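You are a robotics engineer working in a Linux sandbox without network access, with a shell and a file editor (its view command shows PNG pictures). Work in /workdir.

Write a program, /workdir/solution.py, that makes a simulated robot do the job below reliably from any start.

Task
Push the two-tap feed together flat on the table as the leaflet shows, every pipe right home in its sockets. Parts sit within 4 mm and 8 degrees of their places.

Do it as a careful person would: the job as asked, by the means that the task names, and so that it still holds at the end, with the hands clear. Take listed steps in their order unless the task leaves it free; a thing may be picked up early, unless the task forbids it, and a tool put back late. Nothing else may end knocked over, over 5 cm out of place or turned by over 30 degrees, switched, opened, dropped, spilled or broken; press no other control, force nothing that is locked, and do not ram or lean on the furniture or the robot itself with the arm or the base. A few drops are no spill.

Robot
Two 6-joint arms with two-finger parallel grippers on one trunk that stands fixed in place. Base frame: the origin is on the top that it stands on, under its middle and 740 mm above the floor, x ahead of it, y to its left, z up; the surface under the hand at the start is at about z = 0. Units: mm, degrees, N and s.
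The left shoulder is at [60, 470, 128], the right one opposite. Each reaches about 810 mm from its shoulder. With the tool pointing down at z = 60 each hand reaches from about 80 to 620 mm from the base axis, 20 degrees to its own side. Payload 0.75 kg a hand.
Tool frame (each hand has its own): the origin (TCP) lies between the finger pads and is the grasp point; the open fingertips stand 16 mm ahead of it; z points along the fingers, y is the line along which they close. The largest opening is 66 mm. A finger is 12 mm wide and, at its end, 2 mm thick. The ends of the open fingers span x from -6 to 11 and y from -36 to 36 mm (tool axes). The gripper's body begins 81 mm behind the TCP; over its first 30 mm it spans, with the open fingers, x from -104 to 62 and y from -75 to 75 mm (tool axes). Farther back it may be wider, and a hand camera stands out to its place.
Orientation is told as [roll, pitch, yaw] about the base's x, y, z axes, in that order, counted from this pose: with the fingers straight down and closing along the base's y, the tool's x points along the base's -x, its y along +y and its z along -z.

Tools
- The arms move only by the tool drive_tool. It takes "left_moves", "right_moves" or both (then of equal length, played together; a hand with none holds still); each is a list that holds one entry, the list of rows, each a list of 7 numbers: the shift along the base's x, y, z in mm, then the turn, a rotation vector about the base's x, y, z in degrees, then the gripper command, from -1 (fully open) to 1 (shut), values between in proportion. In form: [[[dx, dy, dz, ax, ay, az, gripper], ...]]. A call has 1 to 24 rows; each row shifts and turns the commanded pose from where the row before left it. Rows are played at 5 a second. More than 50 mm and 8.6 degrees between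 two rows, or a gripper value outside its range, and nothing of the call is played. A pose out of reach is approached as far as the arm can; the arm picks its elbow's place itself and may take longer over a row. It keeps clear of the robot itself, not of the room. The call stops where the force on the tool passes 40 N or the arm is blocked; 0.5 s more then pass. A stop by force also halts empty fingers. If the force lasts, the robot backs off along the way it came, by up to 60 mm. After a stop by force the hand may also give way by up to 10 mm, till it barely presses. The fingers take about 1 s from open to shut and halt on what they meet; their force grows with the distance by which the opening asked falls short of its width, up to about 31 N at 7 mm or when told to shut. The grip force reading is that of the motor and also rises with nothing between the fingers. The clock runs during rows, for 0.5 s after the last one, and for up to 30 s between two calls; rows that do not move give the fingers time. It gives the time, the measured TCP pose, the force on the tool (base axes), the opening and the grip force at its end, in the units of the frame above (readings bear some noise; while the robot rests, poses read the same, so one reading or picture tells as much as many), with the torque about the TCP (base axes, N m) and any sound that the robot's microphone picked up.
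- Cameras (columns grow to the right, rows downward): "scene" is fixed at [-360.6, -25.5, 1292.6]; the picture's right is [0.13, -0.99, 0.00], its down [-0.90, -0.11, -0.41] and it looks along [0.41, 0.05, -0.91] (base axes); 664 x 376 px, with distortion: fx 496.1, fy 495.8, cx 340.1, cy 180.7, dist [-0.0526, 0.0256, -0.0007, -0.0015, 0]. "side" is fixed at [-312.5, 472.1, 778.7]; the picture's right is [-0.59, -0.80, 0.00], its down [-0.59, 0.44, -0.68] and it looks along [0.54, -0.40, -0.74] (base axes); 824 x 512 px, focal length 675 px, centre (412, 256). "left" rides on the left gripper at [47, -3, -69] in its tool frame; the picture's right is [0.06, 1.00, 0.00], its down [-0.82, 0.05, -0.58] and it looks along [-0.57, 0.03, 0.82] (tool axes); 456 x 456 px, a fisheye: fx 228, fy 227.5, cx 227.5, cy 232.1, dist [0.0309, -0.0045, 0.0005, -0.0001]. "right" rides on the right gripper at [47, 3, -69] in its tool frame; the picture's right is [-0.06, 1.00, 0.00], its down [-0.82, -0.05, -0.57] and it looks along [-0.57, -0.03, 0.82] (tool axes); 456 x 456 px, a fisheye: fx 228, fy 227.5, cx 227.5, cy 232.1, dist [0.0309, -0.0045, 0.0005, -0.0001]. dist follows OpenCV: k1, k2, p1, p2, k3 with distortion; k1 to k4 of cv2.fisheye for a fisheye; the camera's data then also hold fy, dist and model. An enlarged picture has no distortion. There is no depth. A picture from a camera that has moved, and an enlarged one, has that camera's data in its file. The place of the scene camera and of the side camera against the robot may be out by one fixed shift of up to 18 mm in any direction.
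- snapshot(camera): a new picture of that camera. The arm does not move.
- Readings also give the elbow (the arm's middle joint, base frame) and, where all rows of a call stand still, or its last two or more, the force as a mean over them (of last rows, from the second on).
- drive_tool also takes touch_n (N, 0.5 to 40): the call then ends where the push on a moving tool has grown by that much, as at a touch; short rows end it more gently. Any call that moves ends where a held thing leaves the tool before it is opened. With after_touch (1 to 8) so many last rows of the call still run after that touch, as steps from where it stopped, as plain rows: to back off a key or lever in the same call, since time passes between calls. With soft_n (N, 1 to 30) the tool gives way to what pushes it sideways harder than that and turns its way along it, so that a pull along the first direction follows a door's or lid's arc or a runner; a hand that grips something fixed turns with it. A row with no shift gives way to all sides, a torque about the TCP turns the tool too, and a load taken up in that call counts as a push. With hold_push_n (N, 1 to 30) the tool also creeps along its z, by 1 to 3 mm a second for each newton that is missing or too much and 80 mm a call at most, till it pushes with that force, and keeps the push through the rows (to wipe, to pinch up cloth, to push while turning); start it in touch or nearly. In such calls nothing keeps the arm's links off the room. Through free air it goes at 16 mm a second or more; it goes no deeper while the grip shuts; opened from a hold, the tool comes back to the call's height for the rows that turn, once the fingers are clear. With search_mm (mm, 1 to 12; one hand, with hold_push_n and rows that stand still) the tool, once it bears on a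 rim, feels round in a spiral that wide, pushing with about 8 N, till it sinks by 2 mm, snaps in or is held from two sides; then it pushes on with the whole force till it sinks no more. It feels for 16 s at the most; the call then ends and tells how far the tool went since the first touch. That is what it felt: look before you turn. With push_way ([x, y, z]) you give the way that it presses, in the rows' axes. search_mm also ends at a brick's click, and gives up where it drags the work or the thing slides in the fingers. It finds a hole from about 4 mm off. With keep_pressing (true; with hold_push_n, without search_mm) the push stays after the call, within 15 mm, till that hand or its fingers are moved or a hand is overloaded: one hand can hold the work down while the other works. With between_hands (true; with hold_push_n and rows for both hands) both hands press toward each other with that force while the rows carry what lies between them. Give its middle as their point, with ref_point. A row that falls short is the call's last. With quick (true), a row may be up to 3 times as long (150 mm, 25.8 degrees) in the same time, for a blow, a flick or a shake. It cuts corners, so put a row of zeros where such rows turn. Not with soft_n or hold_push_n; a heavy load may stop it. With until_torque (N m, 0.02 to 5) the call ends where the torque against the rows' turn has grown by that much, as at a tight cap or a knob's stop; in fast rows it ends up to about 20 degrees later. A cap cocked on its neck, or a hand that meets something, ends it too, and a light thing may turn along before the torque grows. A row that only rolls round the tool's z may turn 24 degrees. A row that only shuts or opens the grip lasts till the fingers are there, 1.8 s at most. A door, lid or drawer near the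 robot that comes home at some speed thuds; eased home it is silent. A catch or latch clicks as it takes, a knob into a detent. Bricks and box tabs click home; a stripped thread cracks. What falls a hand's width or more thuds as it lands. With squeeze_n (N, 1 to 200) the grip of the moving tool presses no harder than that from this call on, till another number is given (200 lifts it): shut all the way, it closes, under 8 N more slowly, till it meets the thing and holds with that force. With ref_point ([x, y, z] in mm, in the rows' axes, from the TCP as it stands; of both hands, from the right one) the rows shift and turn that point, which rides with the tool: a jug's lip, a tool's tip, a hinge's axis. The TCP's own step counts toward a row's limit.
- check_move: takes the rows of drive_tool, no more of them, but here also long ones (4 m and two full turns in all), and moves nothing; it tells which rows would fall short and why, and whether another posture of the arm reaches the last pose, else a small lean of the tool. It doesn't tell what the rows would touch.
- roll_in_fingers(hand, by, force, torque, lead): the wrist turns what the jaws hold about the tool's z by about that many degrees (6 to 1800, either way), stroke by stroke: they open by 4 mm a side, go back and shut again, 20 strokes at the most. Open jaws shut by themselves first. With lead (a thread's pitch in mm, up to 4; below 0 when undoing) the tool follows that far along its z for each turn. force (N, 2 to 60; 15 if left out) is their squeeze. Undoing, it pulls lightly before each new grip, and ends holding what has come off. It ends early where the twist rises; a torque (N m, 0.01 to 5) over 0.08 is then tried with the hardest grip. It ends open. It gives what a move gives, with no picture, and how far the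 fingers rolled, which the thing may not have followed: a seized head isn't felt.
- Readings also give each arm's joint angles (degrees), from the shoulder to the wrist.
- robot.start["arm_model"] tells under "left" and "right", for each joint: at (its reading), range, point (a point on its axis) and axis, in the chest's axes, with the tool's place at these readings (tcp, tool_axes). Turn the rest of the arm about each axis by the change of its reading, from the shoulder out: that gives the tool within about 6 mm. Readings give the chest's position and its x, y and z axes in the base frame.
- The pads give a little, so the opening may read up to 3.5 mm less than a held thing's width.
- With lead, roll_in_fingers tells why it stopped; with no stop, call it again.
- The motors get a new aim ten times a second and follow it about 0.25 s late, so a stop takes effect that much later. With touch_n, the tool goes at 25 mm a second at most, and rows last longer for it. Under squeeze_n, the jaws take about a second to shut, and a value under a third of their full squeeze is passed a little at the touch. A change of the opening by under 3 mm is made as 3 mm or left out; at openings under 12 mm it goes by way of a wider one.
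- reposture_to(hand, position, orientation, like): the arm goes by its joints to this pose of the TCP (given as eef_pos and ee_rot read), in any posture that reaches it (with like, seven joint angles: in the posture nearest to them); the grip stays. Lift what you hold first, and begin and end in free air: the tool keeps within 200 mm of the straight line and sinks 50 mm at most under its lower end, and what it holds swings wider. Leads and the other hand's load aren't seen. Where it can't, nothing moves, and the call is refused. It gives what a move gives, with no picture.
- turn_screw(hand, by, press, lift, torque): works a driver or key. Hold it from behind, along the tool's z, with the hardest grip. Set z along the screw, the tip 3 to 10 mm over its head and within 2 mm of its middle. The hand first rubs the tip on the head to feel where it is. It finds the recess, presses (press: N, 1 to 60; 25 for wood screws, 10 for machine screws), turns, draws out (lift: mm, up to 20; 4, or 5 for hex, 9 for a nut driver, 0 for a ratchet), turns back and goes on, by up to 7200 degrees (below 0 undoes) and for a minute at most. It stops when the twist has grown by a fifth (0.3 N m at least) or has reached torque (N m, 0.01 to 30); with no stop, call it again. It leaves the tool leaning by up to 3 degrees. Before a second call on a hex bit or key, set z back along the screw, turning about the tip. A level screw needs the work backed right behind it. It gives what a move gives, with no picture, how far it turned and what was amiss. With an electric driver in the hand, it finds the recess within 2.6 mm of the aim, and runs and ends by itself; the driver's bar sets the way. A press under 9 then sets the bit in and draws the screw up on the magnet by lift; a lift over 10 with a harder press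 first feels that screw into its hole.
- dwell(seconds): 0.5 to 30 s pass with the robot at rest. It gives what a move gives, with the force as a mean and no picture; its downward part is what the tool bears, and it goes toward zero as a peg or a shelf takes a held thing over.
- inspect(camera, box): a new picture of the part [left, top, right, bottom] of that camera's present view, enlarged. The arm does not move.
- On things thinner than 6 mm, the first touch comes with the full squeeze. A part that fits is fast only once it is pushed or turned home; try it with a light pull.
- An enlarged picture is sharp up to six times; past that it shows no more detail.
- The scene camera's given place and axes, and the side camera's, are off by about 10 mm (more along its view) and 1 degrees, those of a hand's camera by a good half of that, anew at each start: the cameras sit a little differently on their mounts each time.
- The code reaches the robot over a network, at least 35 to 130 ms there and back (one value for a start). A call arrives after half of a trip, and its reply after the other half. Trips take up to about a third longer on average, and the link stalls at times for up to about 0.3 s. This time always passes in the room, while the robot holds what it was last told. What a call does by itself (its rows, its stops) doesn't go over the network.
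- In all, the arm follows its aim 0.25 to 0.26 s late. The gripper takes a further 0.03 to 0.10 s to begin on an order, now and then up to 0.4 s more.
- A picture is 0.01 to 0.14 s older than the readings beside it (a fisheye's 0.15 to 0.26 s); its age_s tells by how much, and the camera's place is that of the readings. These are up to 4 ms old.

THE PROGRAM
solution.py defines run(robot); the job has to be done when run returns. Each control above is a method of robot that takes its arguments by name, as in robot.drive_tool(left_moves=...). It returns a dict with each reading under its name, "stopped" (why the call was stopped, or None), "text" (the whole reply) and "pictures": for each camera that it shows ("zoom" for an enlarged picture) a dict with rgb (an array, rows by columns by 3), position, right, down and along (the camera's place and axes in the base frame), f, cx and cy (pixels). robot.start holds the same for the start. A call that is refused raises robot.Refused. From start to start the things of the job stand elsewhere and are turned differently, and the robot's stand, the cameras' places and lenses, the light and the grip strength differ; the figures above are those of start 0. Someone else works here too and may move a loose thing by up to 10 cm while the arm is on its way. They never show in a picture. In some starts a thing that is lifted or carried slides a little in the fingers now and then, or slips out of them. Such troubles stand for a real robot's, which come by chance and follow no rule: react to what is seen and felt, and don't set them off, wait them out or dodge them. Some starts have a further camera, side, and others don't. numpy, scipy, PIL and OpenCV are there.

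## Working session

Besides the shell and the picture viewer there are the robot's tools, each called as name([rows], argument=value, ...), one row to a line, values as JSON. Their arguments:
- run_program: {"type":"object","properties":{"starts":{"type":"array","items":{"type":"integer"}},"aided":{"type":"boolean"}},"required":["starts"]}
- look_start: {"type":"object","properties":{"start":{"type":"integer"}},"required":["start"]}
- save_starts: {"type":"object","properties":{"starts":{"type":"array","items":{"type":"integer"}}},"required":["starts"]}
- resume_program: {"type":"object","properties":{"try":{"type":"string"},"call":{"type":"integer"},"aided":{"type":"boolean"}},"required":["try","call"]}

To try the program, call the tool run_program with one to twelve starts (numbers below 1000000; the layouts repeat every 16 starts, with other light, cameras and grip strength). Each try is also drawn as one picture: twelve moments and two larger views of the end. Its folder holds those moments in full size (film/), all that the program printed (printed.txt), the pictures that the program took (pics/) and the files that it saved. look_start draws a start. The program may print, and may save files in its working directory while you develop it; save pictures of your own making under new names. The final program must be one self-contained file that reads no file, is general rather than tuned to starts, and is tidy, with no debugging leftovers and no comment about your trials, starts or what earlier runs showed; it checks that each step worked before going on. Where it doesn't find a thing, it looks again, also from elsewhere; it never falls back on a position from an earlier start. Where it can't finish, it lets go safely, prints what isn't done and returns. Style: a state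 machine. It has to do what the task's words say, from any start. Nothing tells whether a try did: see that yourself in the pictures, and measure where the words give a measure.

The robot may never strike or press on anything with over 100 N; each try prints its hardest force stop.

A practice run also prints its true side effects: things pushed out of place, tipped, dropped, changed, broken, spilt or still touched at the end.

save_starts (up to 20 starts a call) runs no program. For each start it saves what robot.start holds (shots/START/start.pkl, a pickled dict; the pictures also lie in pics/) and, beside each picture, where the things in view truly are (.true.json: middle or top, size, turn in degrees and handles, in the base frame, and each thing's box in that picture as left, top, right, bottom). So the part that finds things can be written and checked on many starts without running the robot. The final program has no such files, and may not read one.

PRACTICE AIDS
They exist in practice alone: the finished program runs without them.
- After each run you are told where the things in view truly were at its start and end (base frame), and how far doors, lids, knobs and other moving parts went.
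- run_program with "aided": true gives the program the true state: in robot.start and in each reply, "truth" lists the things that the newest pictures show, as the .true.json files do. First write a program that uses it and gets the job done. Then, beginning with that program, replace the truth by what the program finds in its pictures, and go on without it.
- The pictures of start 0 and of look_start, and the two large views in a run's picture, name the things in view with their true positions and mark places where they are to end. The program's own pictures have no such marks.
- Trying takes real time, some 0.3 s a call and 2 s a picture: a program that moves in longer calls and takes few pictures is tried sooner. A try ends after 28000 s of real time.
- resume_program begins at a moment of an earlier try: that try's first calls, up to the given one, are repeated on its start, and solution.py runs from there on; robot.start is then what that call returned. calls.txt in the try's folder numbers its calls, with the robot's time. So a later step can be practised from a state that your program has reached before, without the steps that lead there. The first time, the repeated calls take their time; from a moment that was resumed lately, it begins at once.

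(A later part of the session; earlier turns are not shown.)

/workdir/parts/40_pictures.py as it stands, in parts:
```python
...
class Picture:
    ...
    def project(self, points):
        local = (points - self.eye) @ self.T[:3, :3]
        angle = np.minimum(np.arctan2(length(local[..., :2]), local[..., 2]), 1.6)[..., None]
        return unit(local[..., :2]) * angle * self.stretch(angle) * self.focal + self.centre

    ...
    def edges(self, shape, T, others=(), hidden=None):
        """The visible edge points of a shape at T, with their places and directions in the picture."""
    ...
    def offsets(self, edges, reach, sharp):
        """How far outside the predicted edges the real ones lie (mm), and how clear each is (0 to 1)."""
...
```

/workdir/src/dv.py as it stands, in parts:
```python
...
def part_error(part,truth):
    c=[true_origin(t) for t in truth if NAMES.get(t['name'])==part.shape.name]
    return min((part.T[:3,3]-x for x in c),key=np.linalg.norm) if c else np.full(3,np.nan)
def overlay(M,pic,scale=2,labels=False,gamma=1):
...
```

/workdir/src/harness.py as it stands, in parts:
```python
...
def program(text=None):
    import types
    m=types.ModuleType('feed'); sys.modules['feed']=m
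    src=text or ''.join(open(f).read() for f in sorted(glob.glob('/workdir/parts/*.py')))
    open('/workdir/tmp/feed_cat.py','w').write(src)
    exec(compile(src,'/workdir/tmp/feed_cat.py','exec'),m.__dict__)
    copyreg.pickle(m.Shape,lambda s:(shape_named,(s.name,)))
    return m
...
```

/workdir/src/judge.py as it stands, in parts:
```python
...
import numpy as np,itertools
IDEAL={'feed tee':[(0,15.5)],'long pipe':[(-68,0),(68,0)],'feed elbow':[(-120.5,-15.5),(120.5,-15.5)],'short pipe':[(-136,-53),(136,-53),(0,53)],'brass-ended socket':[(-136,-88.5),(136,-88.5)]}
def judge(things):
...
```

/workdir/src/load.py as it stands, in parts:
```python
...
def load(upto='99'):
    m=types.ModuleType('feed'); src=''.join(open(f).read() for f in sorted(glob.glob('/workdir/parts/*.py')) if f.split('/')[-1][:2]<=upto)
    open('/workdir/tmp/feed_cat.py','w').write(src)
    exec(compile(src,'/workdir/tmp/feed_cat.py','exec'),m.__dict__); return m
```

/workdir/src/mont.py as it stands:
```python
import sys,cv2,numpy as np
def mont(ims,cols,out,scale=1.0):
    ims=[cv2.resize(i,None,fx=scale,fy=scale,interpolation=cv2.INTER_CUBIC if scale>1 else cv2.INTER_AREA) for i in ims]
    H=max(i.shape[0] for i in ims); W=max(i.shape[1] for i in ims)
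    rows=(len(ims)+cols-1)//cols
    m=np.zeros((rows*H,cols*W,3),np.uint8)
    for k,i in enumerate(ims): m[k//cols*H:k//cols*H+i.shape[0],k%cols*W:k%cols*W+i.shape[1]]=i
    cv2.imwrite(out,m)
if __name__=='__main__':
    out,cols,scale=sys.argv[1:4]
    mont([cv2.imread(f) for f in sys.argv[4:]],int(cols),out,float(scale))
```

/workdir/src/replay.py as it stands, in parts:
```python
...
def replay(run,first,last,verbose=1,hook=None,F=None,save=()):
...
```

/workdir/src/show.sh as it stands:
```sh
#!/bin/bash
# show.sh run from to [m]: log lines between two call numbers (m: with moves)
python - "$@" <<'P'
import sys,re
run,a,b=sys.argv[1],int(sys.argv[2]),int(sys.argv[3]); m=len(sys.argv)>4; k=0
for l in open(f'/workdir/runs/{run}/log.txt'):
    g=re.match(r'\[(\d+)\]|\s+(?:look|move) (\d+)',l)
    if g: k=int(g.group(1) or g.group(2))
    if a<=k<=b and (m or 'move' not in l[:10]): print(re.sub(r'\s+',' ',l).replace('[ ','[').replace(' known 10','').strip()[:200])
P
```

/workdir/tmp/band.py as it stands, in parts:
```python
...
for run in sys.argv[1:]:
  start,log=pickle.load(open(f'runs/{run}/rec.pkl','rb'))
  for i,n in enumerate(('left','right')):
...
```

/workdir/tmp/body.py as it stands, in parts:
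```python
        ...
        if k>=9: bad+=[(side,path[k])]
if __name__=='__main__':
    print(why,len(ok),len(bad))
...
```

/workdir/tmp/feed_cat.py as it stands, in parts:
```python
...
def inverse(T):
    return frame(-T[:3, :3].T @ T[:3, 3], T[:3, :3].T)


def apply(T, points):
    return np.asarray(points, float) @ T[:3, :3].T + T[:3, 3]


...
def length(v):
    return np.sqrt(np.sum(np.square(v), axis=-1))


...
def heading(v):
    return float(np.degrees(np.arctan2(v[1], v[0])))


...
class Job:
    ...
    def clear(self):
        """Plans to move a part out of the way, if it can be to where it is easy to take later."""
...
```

```bash
cd /workdir; grep "DECIDE" runs/018_start0/log.txt | tail -8 | sed 's/  */ /g' | sed 's/DECIDE.*s) //' | cut -c1-200; bash src/show.sh 018_start0 600 724 | grep -v DECIDE | cut -c1-110 | tail -42; cat > tmp/track.py <<'E'
"""true centres over the calls: track.py run from to name"""
import sys,pickle
start,log=pickle.load(open(f'runs/{sys.argv[1]}/rec.pkl','rb')); last=None
for k in range(int(sys.argv[2]),int(sys.argv[3])):
    t=sorted((x['name'][-6:],*map(int,x['centre']),int(x['yaw'])) for x in log[k][2].get('truth') or [] if any(n in x['name'] for n in sys.argv[4].split(',')) and (len(sys.argv)<6 or x['centre'][1]*float(sys.argv[5])>0))
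    if log[k][0]=='snapshot' and t and t!=last: print(k+1,*t); last=t
E
python tmp/track.py 018_start0 640 724 socket,elbow -1
```

```text
[561] tee [166.1 -1.7] -88.9 le 1.3(-1.3,0.2,-0.1) re 1.2(1.2,0.1,-0.2) lsp 0.0(-1.3,0.2,-0.0) rsp 0.9(0.8,-0.8,-0.6)
[608] tee [167.5 -2.5] -90.0 le 0.9(-0.9,-0.4,-0.0) re 1.4(1.4,0.8,0.3) rsp 0.0(1.6,0.8,0.2) ls 0.8(-1.9,-1.2,-1.1)
[658] tee [172.9 -0.7] -87.0 le 1.5(-1.5,0.8,-1.0) re 0.9(0.9,-0.7,-0.8) ls -0.4(-3.5,1.3,-1.4) rs 12.0(-1.9,-12.7,-2.5)
[674] tee [172.9 -0.7] -87.3 le 1.6(-1.6,0.7,-0.6) re 0.7(0.7,-0.1,-0.7) ls -0.1(-2.8,0.8,-0.8) rs 11.9(-1.5,-12.0,-1.8)
[712] tee [170.4 0.9] -87.4 le 0.6(-0.6,2.3,-1.4) re 1.4(1.4,1.8,0.4) ls -0.6(-2.7,2.9,-1.3) rs 6.9(1.6,-5.1,-0.0) bp 1.1(0.1,1.1,-0.1)
[742] tee [171.2 -1. ] -87.1 le -0.0(0.0,-0.6,-0.5) re -0.1(-0.1,-0.8,-0.4) ls -1.9(-3.8,1.2,-1.2) rs 7.0(-0.9,-7.8,-0.5) bp 1.4(-0.3,1.4,0.3)
[765] tee [171.1 1.9] -87.1 le -0.0(0.0,0.3,-0.2) re 2.1(2.1,0.0,-0.4) ls 0.5(-0.4,-0.2,-0.4) rs 0.4(0.6,-0.4,-0.4) bp 0.6(0.0,0.6,-0.0)
[785] tee [171.6 -0.1] -87.1 le 0.1(-0.1,-0.3,-0.0) re -0.0(-0.0,-0.0,-0.4) ls 1.3(-0.9,-1.5,-0.9) rs 0.6(-1.0,-0.6,-0.7) bp 1.2(-0.1,1.2,0.1)
look 613 r seen 78/0.91 err [1.6 -3.3 0. ]
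look 622 r seen 56/0.95 depth -43.4 off [-0.1 -2.1 48.7] turn [-0. 0. 0.1] z 15.7 par 40/0.78
[622] HOLD right socket socket right (906s)
look 624 l seen 25/0.56 depth -43.1 off [-0.2 -2.9 48.5] turn [-0. -0.1 0.3] z 15.7 par 42/0.89
look 629 r+l seen 56/0.95 depth -43.3 off [-0.2 -1.7 49.5] turn [-0. 0.2 0.2] z 15.2 par 78/0.80
look 634 r+l seen 57/0.97 depth -43.7 off [-0.2 -2.7 46.9] turn [-0. 0.2 0.1] z 17.9 par 75/0.77
[635] LINE_UP right socket socket right (937s)
look 637 r+l seen 67/0.72 depth -13.1 off [0. -0.6 0.2] turn [-0. 0.7 0.3] z 18.3 par 77/0.79
look 640 r+l seen 65/0.71 depth -4.7 off [-0. 1.3 -0. ] turn [-0. 0.3 0.3] z 18.4 par 68/0.82
[640] ENTER right socket socket right (946s)
look 644 r+l seen 56/0.53 depth 4.9 off [-0. 0.2 0.1] turn [0. -0.1 -0. ] z 19.1 par 40/0.73
[644] PUSH right socket socket right (958s)
look 649 r+l seen 78/0.66 depth 25.1 off [-0. 0.3 0. ] turn [-0. 0.2 -0.5] z 19.8 par 22/0.79
look 653 r+l seen 89/0.74 depth 27.5 off [-0. 0.7 0.1] turn [-0. 0.2 0. ] z 20.6 par 15/0.62
[653] RELEASE right socket socket right (983s)
look 658 l+r seen 133/0.73 err [2.8 -2.8 0. ]
[658] RELAY branch pipe short pipe (990s)
[658] CARRY branch pipe short pipe right (990s)
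look 662 r seen 67/0.74 err [2.4 -3. -0. ]
look 669 r seen 67/1.00 err [4. -2.5 -1. ]
look 674 r seen 65/0.72 err [3.1 -2.4 -0. ]
[674] FETCH branch pipe short pipe left (1010s)
look 678 l seen 64/0.71 err [3.1 -2.6 -0. ]
look 684 l seen 49/0.79 depth -37.3 off [-0. -0.9 58.1] turn [0. -0.3 -0.9] z 16.1 par 114/0.76
[684] HOLD branch pipe short pipe left (1022s)
look 686 r seen 33/0.97 depth -37.4 off [0.1 -1.1 59.5] turn [-0. 0.5 -0.9] z 16.0 par 113/0.91
look 692 l+r seen 47/0.77 depth -37.6 off [0.2 -1.1 60.4] turn [-0. 0.4 -0.5] z 15.9 par 166/0.73
[693] LINE_UP branch pipe short pipe left (1036s)
look 695 l+r seen 56/0.60 depth -11.9 off [0. -0. -2.6] turn [-0. 0.6 0.2] z 16.2 par 145/0.67
look 698 l+r seen 58/0.65 depth -4.4 off [0. -0.3 -1.2] turn [-0. 0.3 -0.1] z 16.3 par 108/0.56
[698] ENTER branch pipe short pipe left (1044s)
look 702 l+r seen 40/0.62 depth 7.1 off [0. -0.1 0.8] turn [-0. 0. -0.2] z 16.4 par 141/0.68
[702] PUSH branch pipe short pipe left (1057s)
look 707 l+r seen 28/0.70 depth 27.8 off [0. -0.1 0.8] turn [0. -0.3 0.5] z 16.5 par 145/0.73
[707] RELEASE branch pipe short pipe left (1084s)
look 712 l+r seen 59/0.61 err [2.4 -2.8 -0.1]
[712] INSPECT branch pipe short pipe left (1094s)
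look 715 l seen 44/0.90 err [2.7 -2.5 -0.3]
look 717 l seen 41/0.89 err [2.6 -2.4 -0.3]
look 721 r seen 19/0.95 err [2.6 -2.4 -0.2]
look 723 r seen 47/0.96 err [2.9 -2.6 -0.2]
[723] NUDGE left elbow short pipe left (1106s) tee [170.6 1. ] -87.3 le 0.7(-0.7,2.2,-1.2) re 1.7(1.7,1.8,-0.0
643 (' elbow', 152, -120, 20, 91) ('socket', 60, -137, 18, 91)
648 (' elbow', 156, -121, 21, 91) ('socket', 81, -138, 20, 92)
652 (' elbow', 159, -120, 21, 91) ('socket', 86, -137, 21, 92)
657 (' elbow', 161, -120, 16, 92) ('socket', 76, -137, 16, 90)
701 (' elbow', 160, -120, 16, 93) ('socket', 76, -137, 16, 90)
711 (' elbow', 160, -119, 16, 93) ('socket', 76, -137, 16, 90)
```

```bash
cd /workdir; python - <<'E'
import pickle,numpy as np
np.set_printoptions(precision=1,suppress=True,linewidth=200)
start,log=pickle.load(open('runs/018_start0/rec.pkl','rb'))
for k in range(644,657):
    name,kw,r=log[k]
    if name=='drive_tool': print(k+1,[a[0] for a in kw],*[(np.array(r[a+'_eef_pos']),r[a+'_grip_width'],np.array(r[a+'_contact_force'])) for a in('left','right')],[(t['name'][-4:],t['centre']) for t in r.get('truth') or [] if 'socket' in t['name']])
E
python src/mont.py tmp/m.png 2 0.6 runs/018_start0/ov/0651_right.jpg runs/018_start0/ov/0652_left.jpg runs/018_start0/ov/0657_right.jpg runs/018_start0/ov/0656_left.jpg
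```

```text
645 ['r'] (array([ 163. , -101.6,   22.4]), 31.0, array([ 1. , -2.3, -2.5])) (array([  75.4, -145.8,   24.1]), 31.4, array([-0.4,  2.8, -1.2])) [('cket', [76.0, 138.0, 16.0]), ('cket', [73.0, -136.0, 19.0])]
646 ['r'] (array([ 165. , -101.1,   22.5]), 31.0, array([ 0.9, -2.8, -2.2])) (array([  84.2, -146.8,   25. ]), 31.4, array([-0.6,  1. , -1.1])) [('cket', [76.0, 138.0, 16.0]), ('cket', [81.0, -138.0, 19.0])]
647 ['r', 'l'] (array([ 166. , -101.9,   22.8]), 31.0, array([ 1.1, -5.4, -1.3])) (array([  84.2, -146.9,   25. ]), 31.4, array([ 0.1,  1.9, -1.9])) [('cket', [76.0, 138.0, 16.0]), ('cket', [81.0, -138.0, 20.0])]
650 ['r'] (array([ 169.2, -101.3,   23. ]), 31.0, array([ 1.7, -2.7, -1.9])) (array([  88.9, -146.3,   25.7]), 31.4, array([-1.2,  1.5, -0.4])) [('cket', [76.0, 138.0, 16.0]), ('cket', [86.0, -137.0, 21.0])]
651 ['r', 'l'] (array([ 169.3, -101.2,   23.1]), 31.0, array([-0.1,  0.6, -2. ])) (array([  88.9, -146.3,   25.7]), 31.4, array([-0.5,  1.2, -1.4])) [('cket', [76.0, 138.0, 16.0]), ('cket', [86.0, -137.0, 21.0])]
654 ['r'] (array([ 170.6, -101.1,   23.4]), 31.0, array([ 0. , -1. , -2.7])) (array([  89. , -146.3,   25.8]), 47.5, array([-0.1,  1. , -1.2])) [('cket', [76.0, 138.0, 16.0]), ('cket', [76.0, -137.0, 18.0])]
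655 ['l'] (array([ 170.5, -102.4,   24.1]), 47.0, array([ 0.9, -6.2, -0.9])) (array([  89. , -146.3,   25.8]), 47.5, array([-0.6,  1.7, -0.7])) [('cket', [76.0, 138.0, 16.0]), ('cket', [76.0, -137.0, 16.0])]
656 ['r', 'l'] (array([171. , -74.4,  84.6]), 47.0, array([ 0.6, -0.1, -1.6])) (array([  63.3, -146.5,   83.8]), 47.5, array([-0.5,  3. , -0.7])) [('cket', [76.0, 138.0, 16.0]), ('cket', [76.0, -137.0, 16.0])]
```

View /workdir/tmp/m.png

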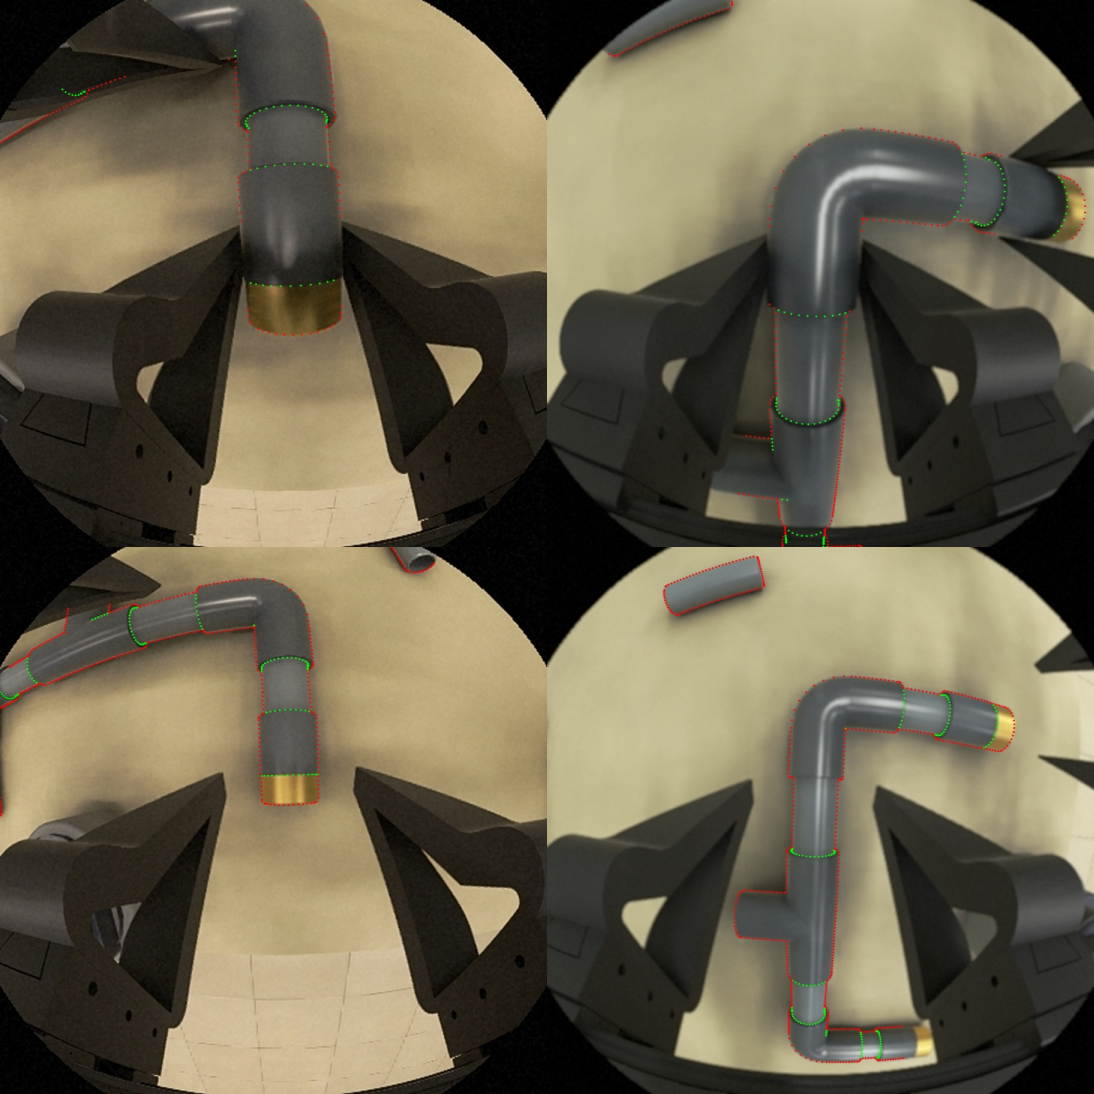

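```bash
cd /workdir
cat > tmp/insp.py <<'E'
"""estimate against truth after each inspection"""
import sys,pickle,gzip; sys.path.insert(0,'src'); import harness,judge,dv,numpy as np
F=harness.program()
def compare(job,things):
    S=[s for s in job.steps if not s.shape.is_pipe or s.side==0]; e=np.array([dv.part_error(s.part,things)[:2] for s in S]); P=np.array([s.part.T[:2,3] for s in S])
    ok=F.length(e)<15; e=e-e[ok].mean(0); P=P-P[ok].mean(0); th=(P[ok,0]*e[ok,1]-P[ok,1]*e[ok,0]).sum()/(P[ok]**2).sum()
    e=e-th*np.c_[-P[:,1],P[:,0]]; yaw=[t['yaw'] for t in things if t['name']=='feed tee']
    return 'shape err %s tee yaw est-true %.1f'%(e.round(1).tolist(),F.heading(S[0].part.T[:3,0])-np.degrees(th)-yaw[0])
if __name__=='__main__':
  for run in sys.argv[1:]:
    start,log=pickle.load(open(f'runs/{run}/rec.pkl','rb')); pts=pickle.load(gzip.open(f'runs/{run}/points.pkl'))
    for (k0,n0,_),(k,n,blob) in zip(pts,pts[1:]):
        if n0!='inspect': continue
        things=[]
        for _,_,r in log[k0:k]: things+=[t for t in r.get('truth') or [] if not any(t['name']==u['name'] and np.abs(np.subtract(t['centre'],u['centre'])).max()<3 for u in things)]
        print(k,judge.judge(things)[5:38],compare(pickle.loads(blob),things))
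E
python tmp/insp.py 018_start0 018_start12
```

```text
723 tee-frame max 10.3 best-fit max 8 shape err [[0.0, 0.3], [0.1, 0.4], [-0.5, -0.3], [0.0, 0.3], [0.4, -0.7], [-0.1, -0.0]] tee yaw est-true -0.3
751 tee-frame max 11.3 best-fit max 8 shape err [[0.1, -0.2], [0.7, 0.7], [-0.8, -0.4], [-1.1, 0.8], [0.6, -0.7], [0.5, -0.1]] tee yaw est-true 0.0
778 tee-frame max 2.6 best-fit max 2. shape err [[0.7, 0.0], [0.2, -0.2], [0.4, 0.1], [-0.8, 0.6], [-0.7, -0.4], [0.1, -0.1]] tee yaw est-true -0.0
795 tee-frame max 2.6 best-fit max 2. shape err [[0.7, 0.1], [0.4, -0.3], [0.3, 0.1], [-0.8, 0.6], [-0.5, -0.4], [-0.1, -0.0]] tee yaw est-true -0.0
653 tee-frame max 5.1 best-fit max 2. shape err [[-0.1, -0.3], [0.8, 0.1], [-0.3, -0.3], [-0.8, 0.5], [0.5, -0.2], [-0.1, 0.3]] tee yaw est-true 0.1
676 tee-frame max 5.6 best-fit max 3. shape err [[0.1, 0.5], [0.2, 0.3], [-0.1, -0.3], [-0.4, 0.5], [0.0, -0.8], [0.1, -0.2]] tee yaw est-true 0.0
705 tee-frame max 4.2 best-fit max 2. shape err [[-0.1, 0.3], [0.8, -0.5], [-0.1, 0.2], [-1.1, 0.3], [-0.4, -0.5], [0.9, 0.1]] tee yaw est-true -0.5
732 tee-frame max 3.7 best-fit max 2. shape err [[0.4, 0.3], [0.7, -0.6], [0.4, 0.3], [-1.2, 0.3], [-0.5, -0.1], [0.2, -0.2]] tee yaw est-true -0.0
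755 tee-frame max 5.0 best-fit max 3. shape err [[-0.2, 0.6], [0.7, 0.3], [0.8, -0.2], [-0.7, 0.8], [-0.6, -1.1], [0.0, -0.3]] tee yaw est-true -0.2
781 tee-frame max 4.5 best-fit max 3. shape err [[0.1, -0.1], [1.0, 0.0], [0.5, 0.5], [-1.0, 0.3], [-0.6, -0.7], [0.1, -0.1]] tee yaw est-true 0.5
813 tee-frame max 2.6 best-fit max 2. shape err [[0.3, 0.5], [2.1, -0.7], [0.6, 0.4], [-2.6, 0.7], [-0.8, -0.6], [0.4, -0.4]] tee yaw est-true 0.0
843 tee-frame max 2.3 best-fit max 2. shape err [[0.7, 0.7], [0.5, -0.5], [-0.2, 0.0], [-1.3, 0.7], [-0.6, -0.8], [1.0, -0.0]] tee yaw est-true -0.1
873 tee-frame max 3.2 best-fit max 2. shape err [[0.7, 0.2], [1.1, -0.7], [0.2, -0.1], [-1.6, 0.5], [-0.5, -0.0], [0.0, 0.1]] tee yaw est-true 0.2
902 tee-frame max 2.5 best-fit max 2. shape err [[0.2, 0.4], [0.8, -0.2], [0.5, 0.2], [-1.3, 0.4], [-1.0, -0.6], [0.8, -0.2]] tee yaw est-true -0.3
932 tee-frame max 1.5 best-fit max 1. shape err [[0.3, 0.4], [0.8, -0.1], [0.5, -0.2], [-1.4, 0.4], [-0.8, -0.2], [0.5, -0.3]] tee yaw est-true -0.3
```

```bash
cd /workdir; ls runs/018_start12/ov | tail -4; python src/mont.py tmp/m.png 2 0.7 $(ls runs/018_start12/ov/* | tail -4)
```

```text
0924_left.jpg
0926_left.jpg
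0929_right.jpg
0931_right.jpg
```

View /workdir/tmp/m.png

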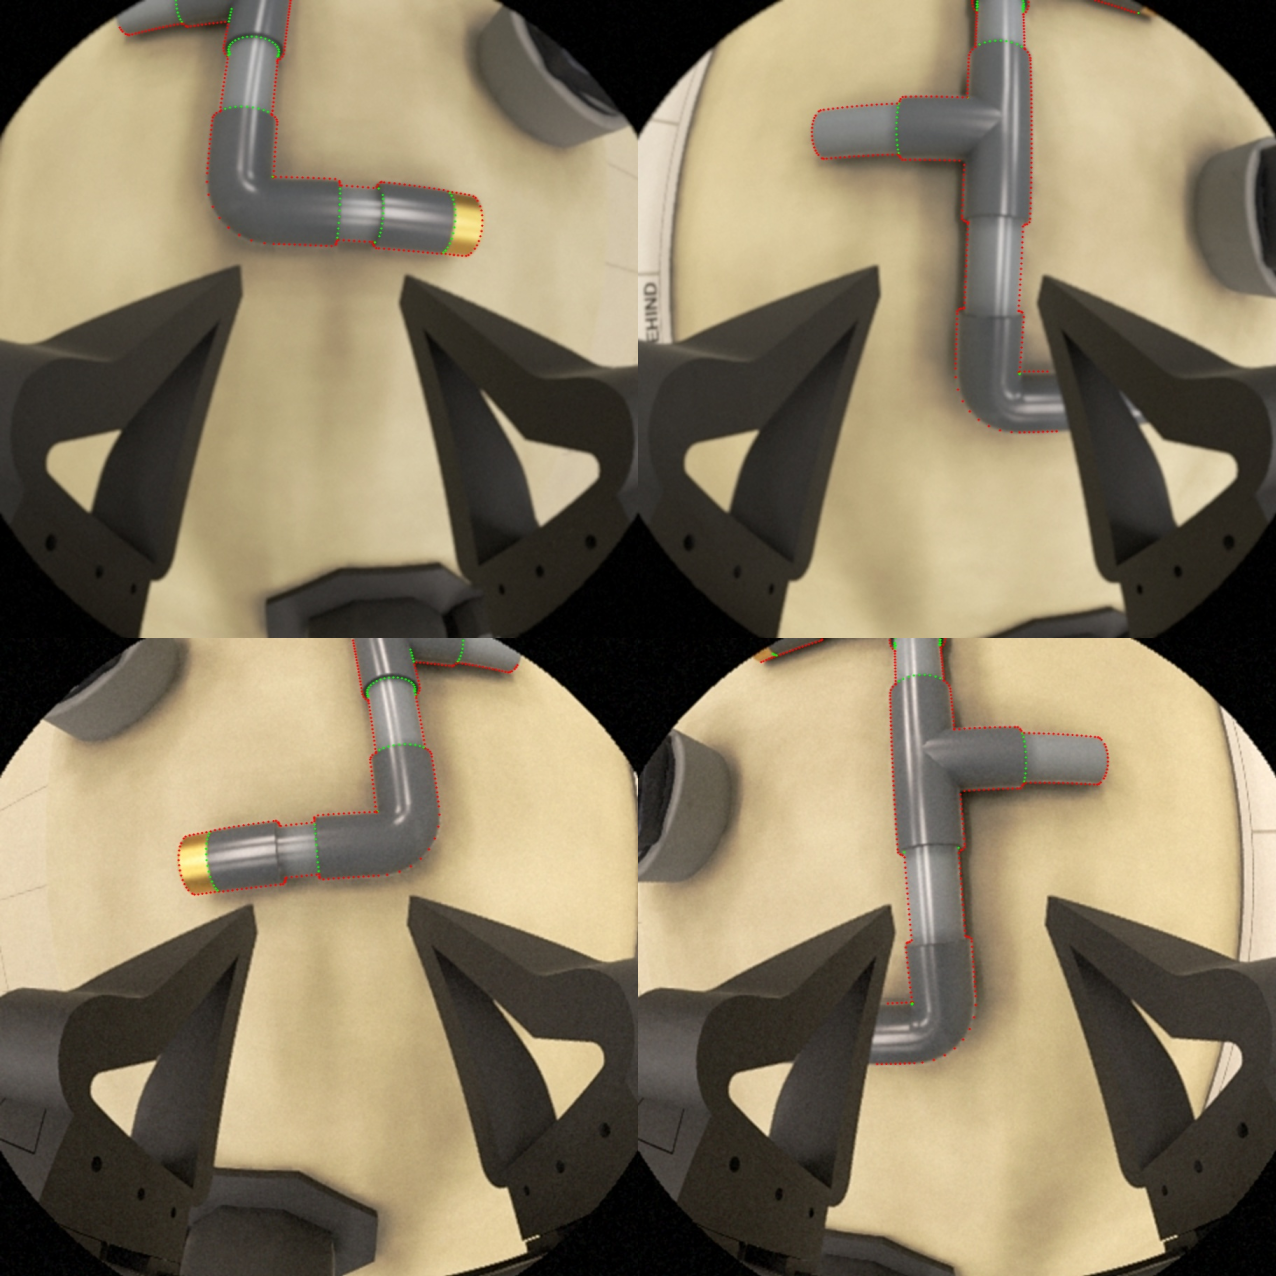

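```bash
cd /workdir; cat > tmp/sock2.py <<'E'
import sys; sys.path.insert(0,'src'); import replay,harness,dv,cv2,numpy as np
F=harness.program(); out=[]
def hook(k,M,pics,truth):
    if k not in(925,930): return
    p=pics[0]; poses={q:q.T for q in M.known}
    s=min((q for q in M.known if q.shape is F.SOCKET),key=lambda q:F.length(q.T[:3,3]-p.eye))
    e=M.edges(p,s,poses); off,clear=p.offsets(e,1.2,True); loc=F.apply(F.inverse(s.T),e['point']); ax=e['normal']@s.T[:3,0]
    for name,sel in(('mouth',loc[:,0]<-23),('crease',np.abs(loc[:,0]-9)<.01),('end',loc[:,0]>22.9)):
        print(k,name,sel.sum(),'axial',(off/ax)[sel&(np.abs(ax)>.5)].round(1),'clear',clear[sel].mean().round(2))
    print('z',s.T[2,3],'eye',p.eye)
    c=p.project(F.apply(s.T,(-25,0,0))).astype(int); im=dv.overlay(M,p,6,gamma=.8); out.append(im[6*(c[1]-35):6*(c[1]+35),6*(c[0]-110):6*(c[0]+110)])
replay.replay('018_start12',923,931,0,hook,F)
cv2.imwrite('tmp/m.png',np.vstack(out))
E
python tmp/sock2.py
```

```text
925 mouth 18 axial [ 0.1 -0.4 -0.4 -0.5 -0.7 -0.7  0.1  0.   0.3  0.4  0.5  0.4  0.3  0.4  0.1 -0. ] clear 0.82
925 crease 14 axial [ 1.  -0.   0.1 -0.1 -0.2 -0.2 -0.2 -0.3 -0.3 -0.2 -0.1 -0.  -0.  -0.1] clear 0.94
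925 end 16 axial [ 0.1  0.2  0.4  0.2  0.4  0.7 -0.5 -0.3 -0.2 -0.2 -0.1 -0.3  0.4  0.4] clear 0.97
z 15.948952078426245 eye [132.8 146.1 167.6]
930 mouth 8 axial [-0.1 -0.  -0.   0.8 -0.2 -0.2] clear 0.74
930 crease 14 axial [ 0.1  0.2  0.1 -0.  -0.1 -0.1 -0.1 -0.2 -0.  -0.2 -0.2 -0.1 -0.1 -0.1] clear 1.0
930 end 16 axial [ 0.  -0.2  0.1  0.1 -0.   0.3 -0.6 -0.5 -0.5 -0.4 -0.6  0.5  0.1  0. ] clear 1.0
z 15.965967351261549 eye [ 131.5 -177.2  174.5]
018_start12 3 looks; agree [0.73, 0.74, 0.79] worst [1.1, 2.0, 2.2] time 0.2
```

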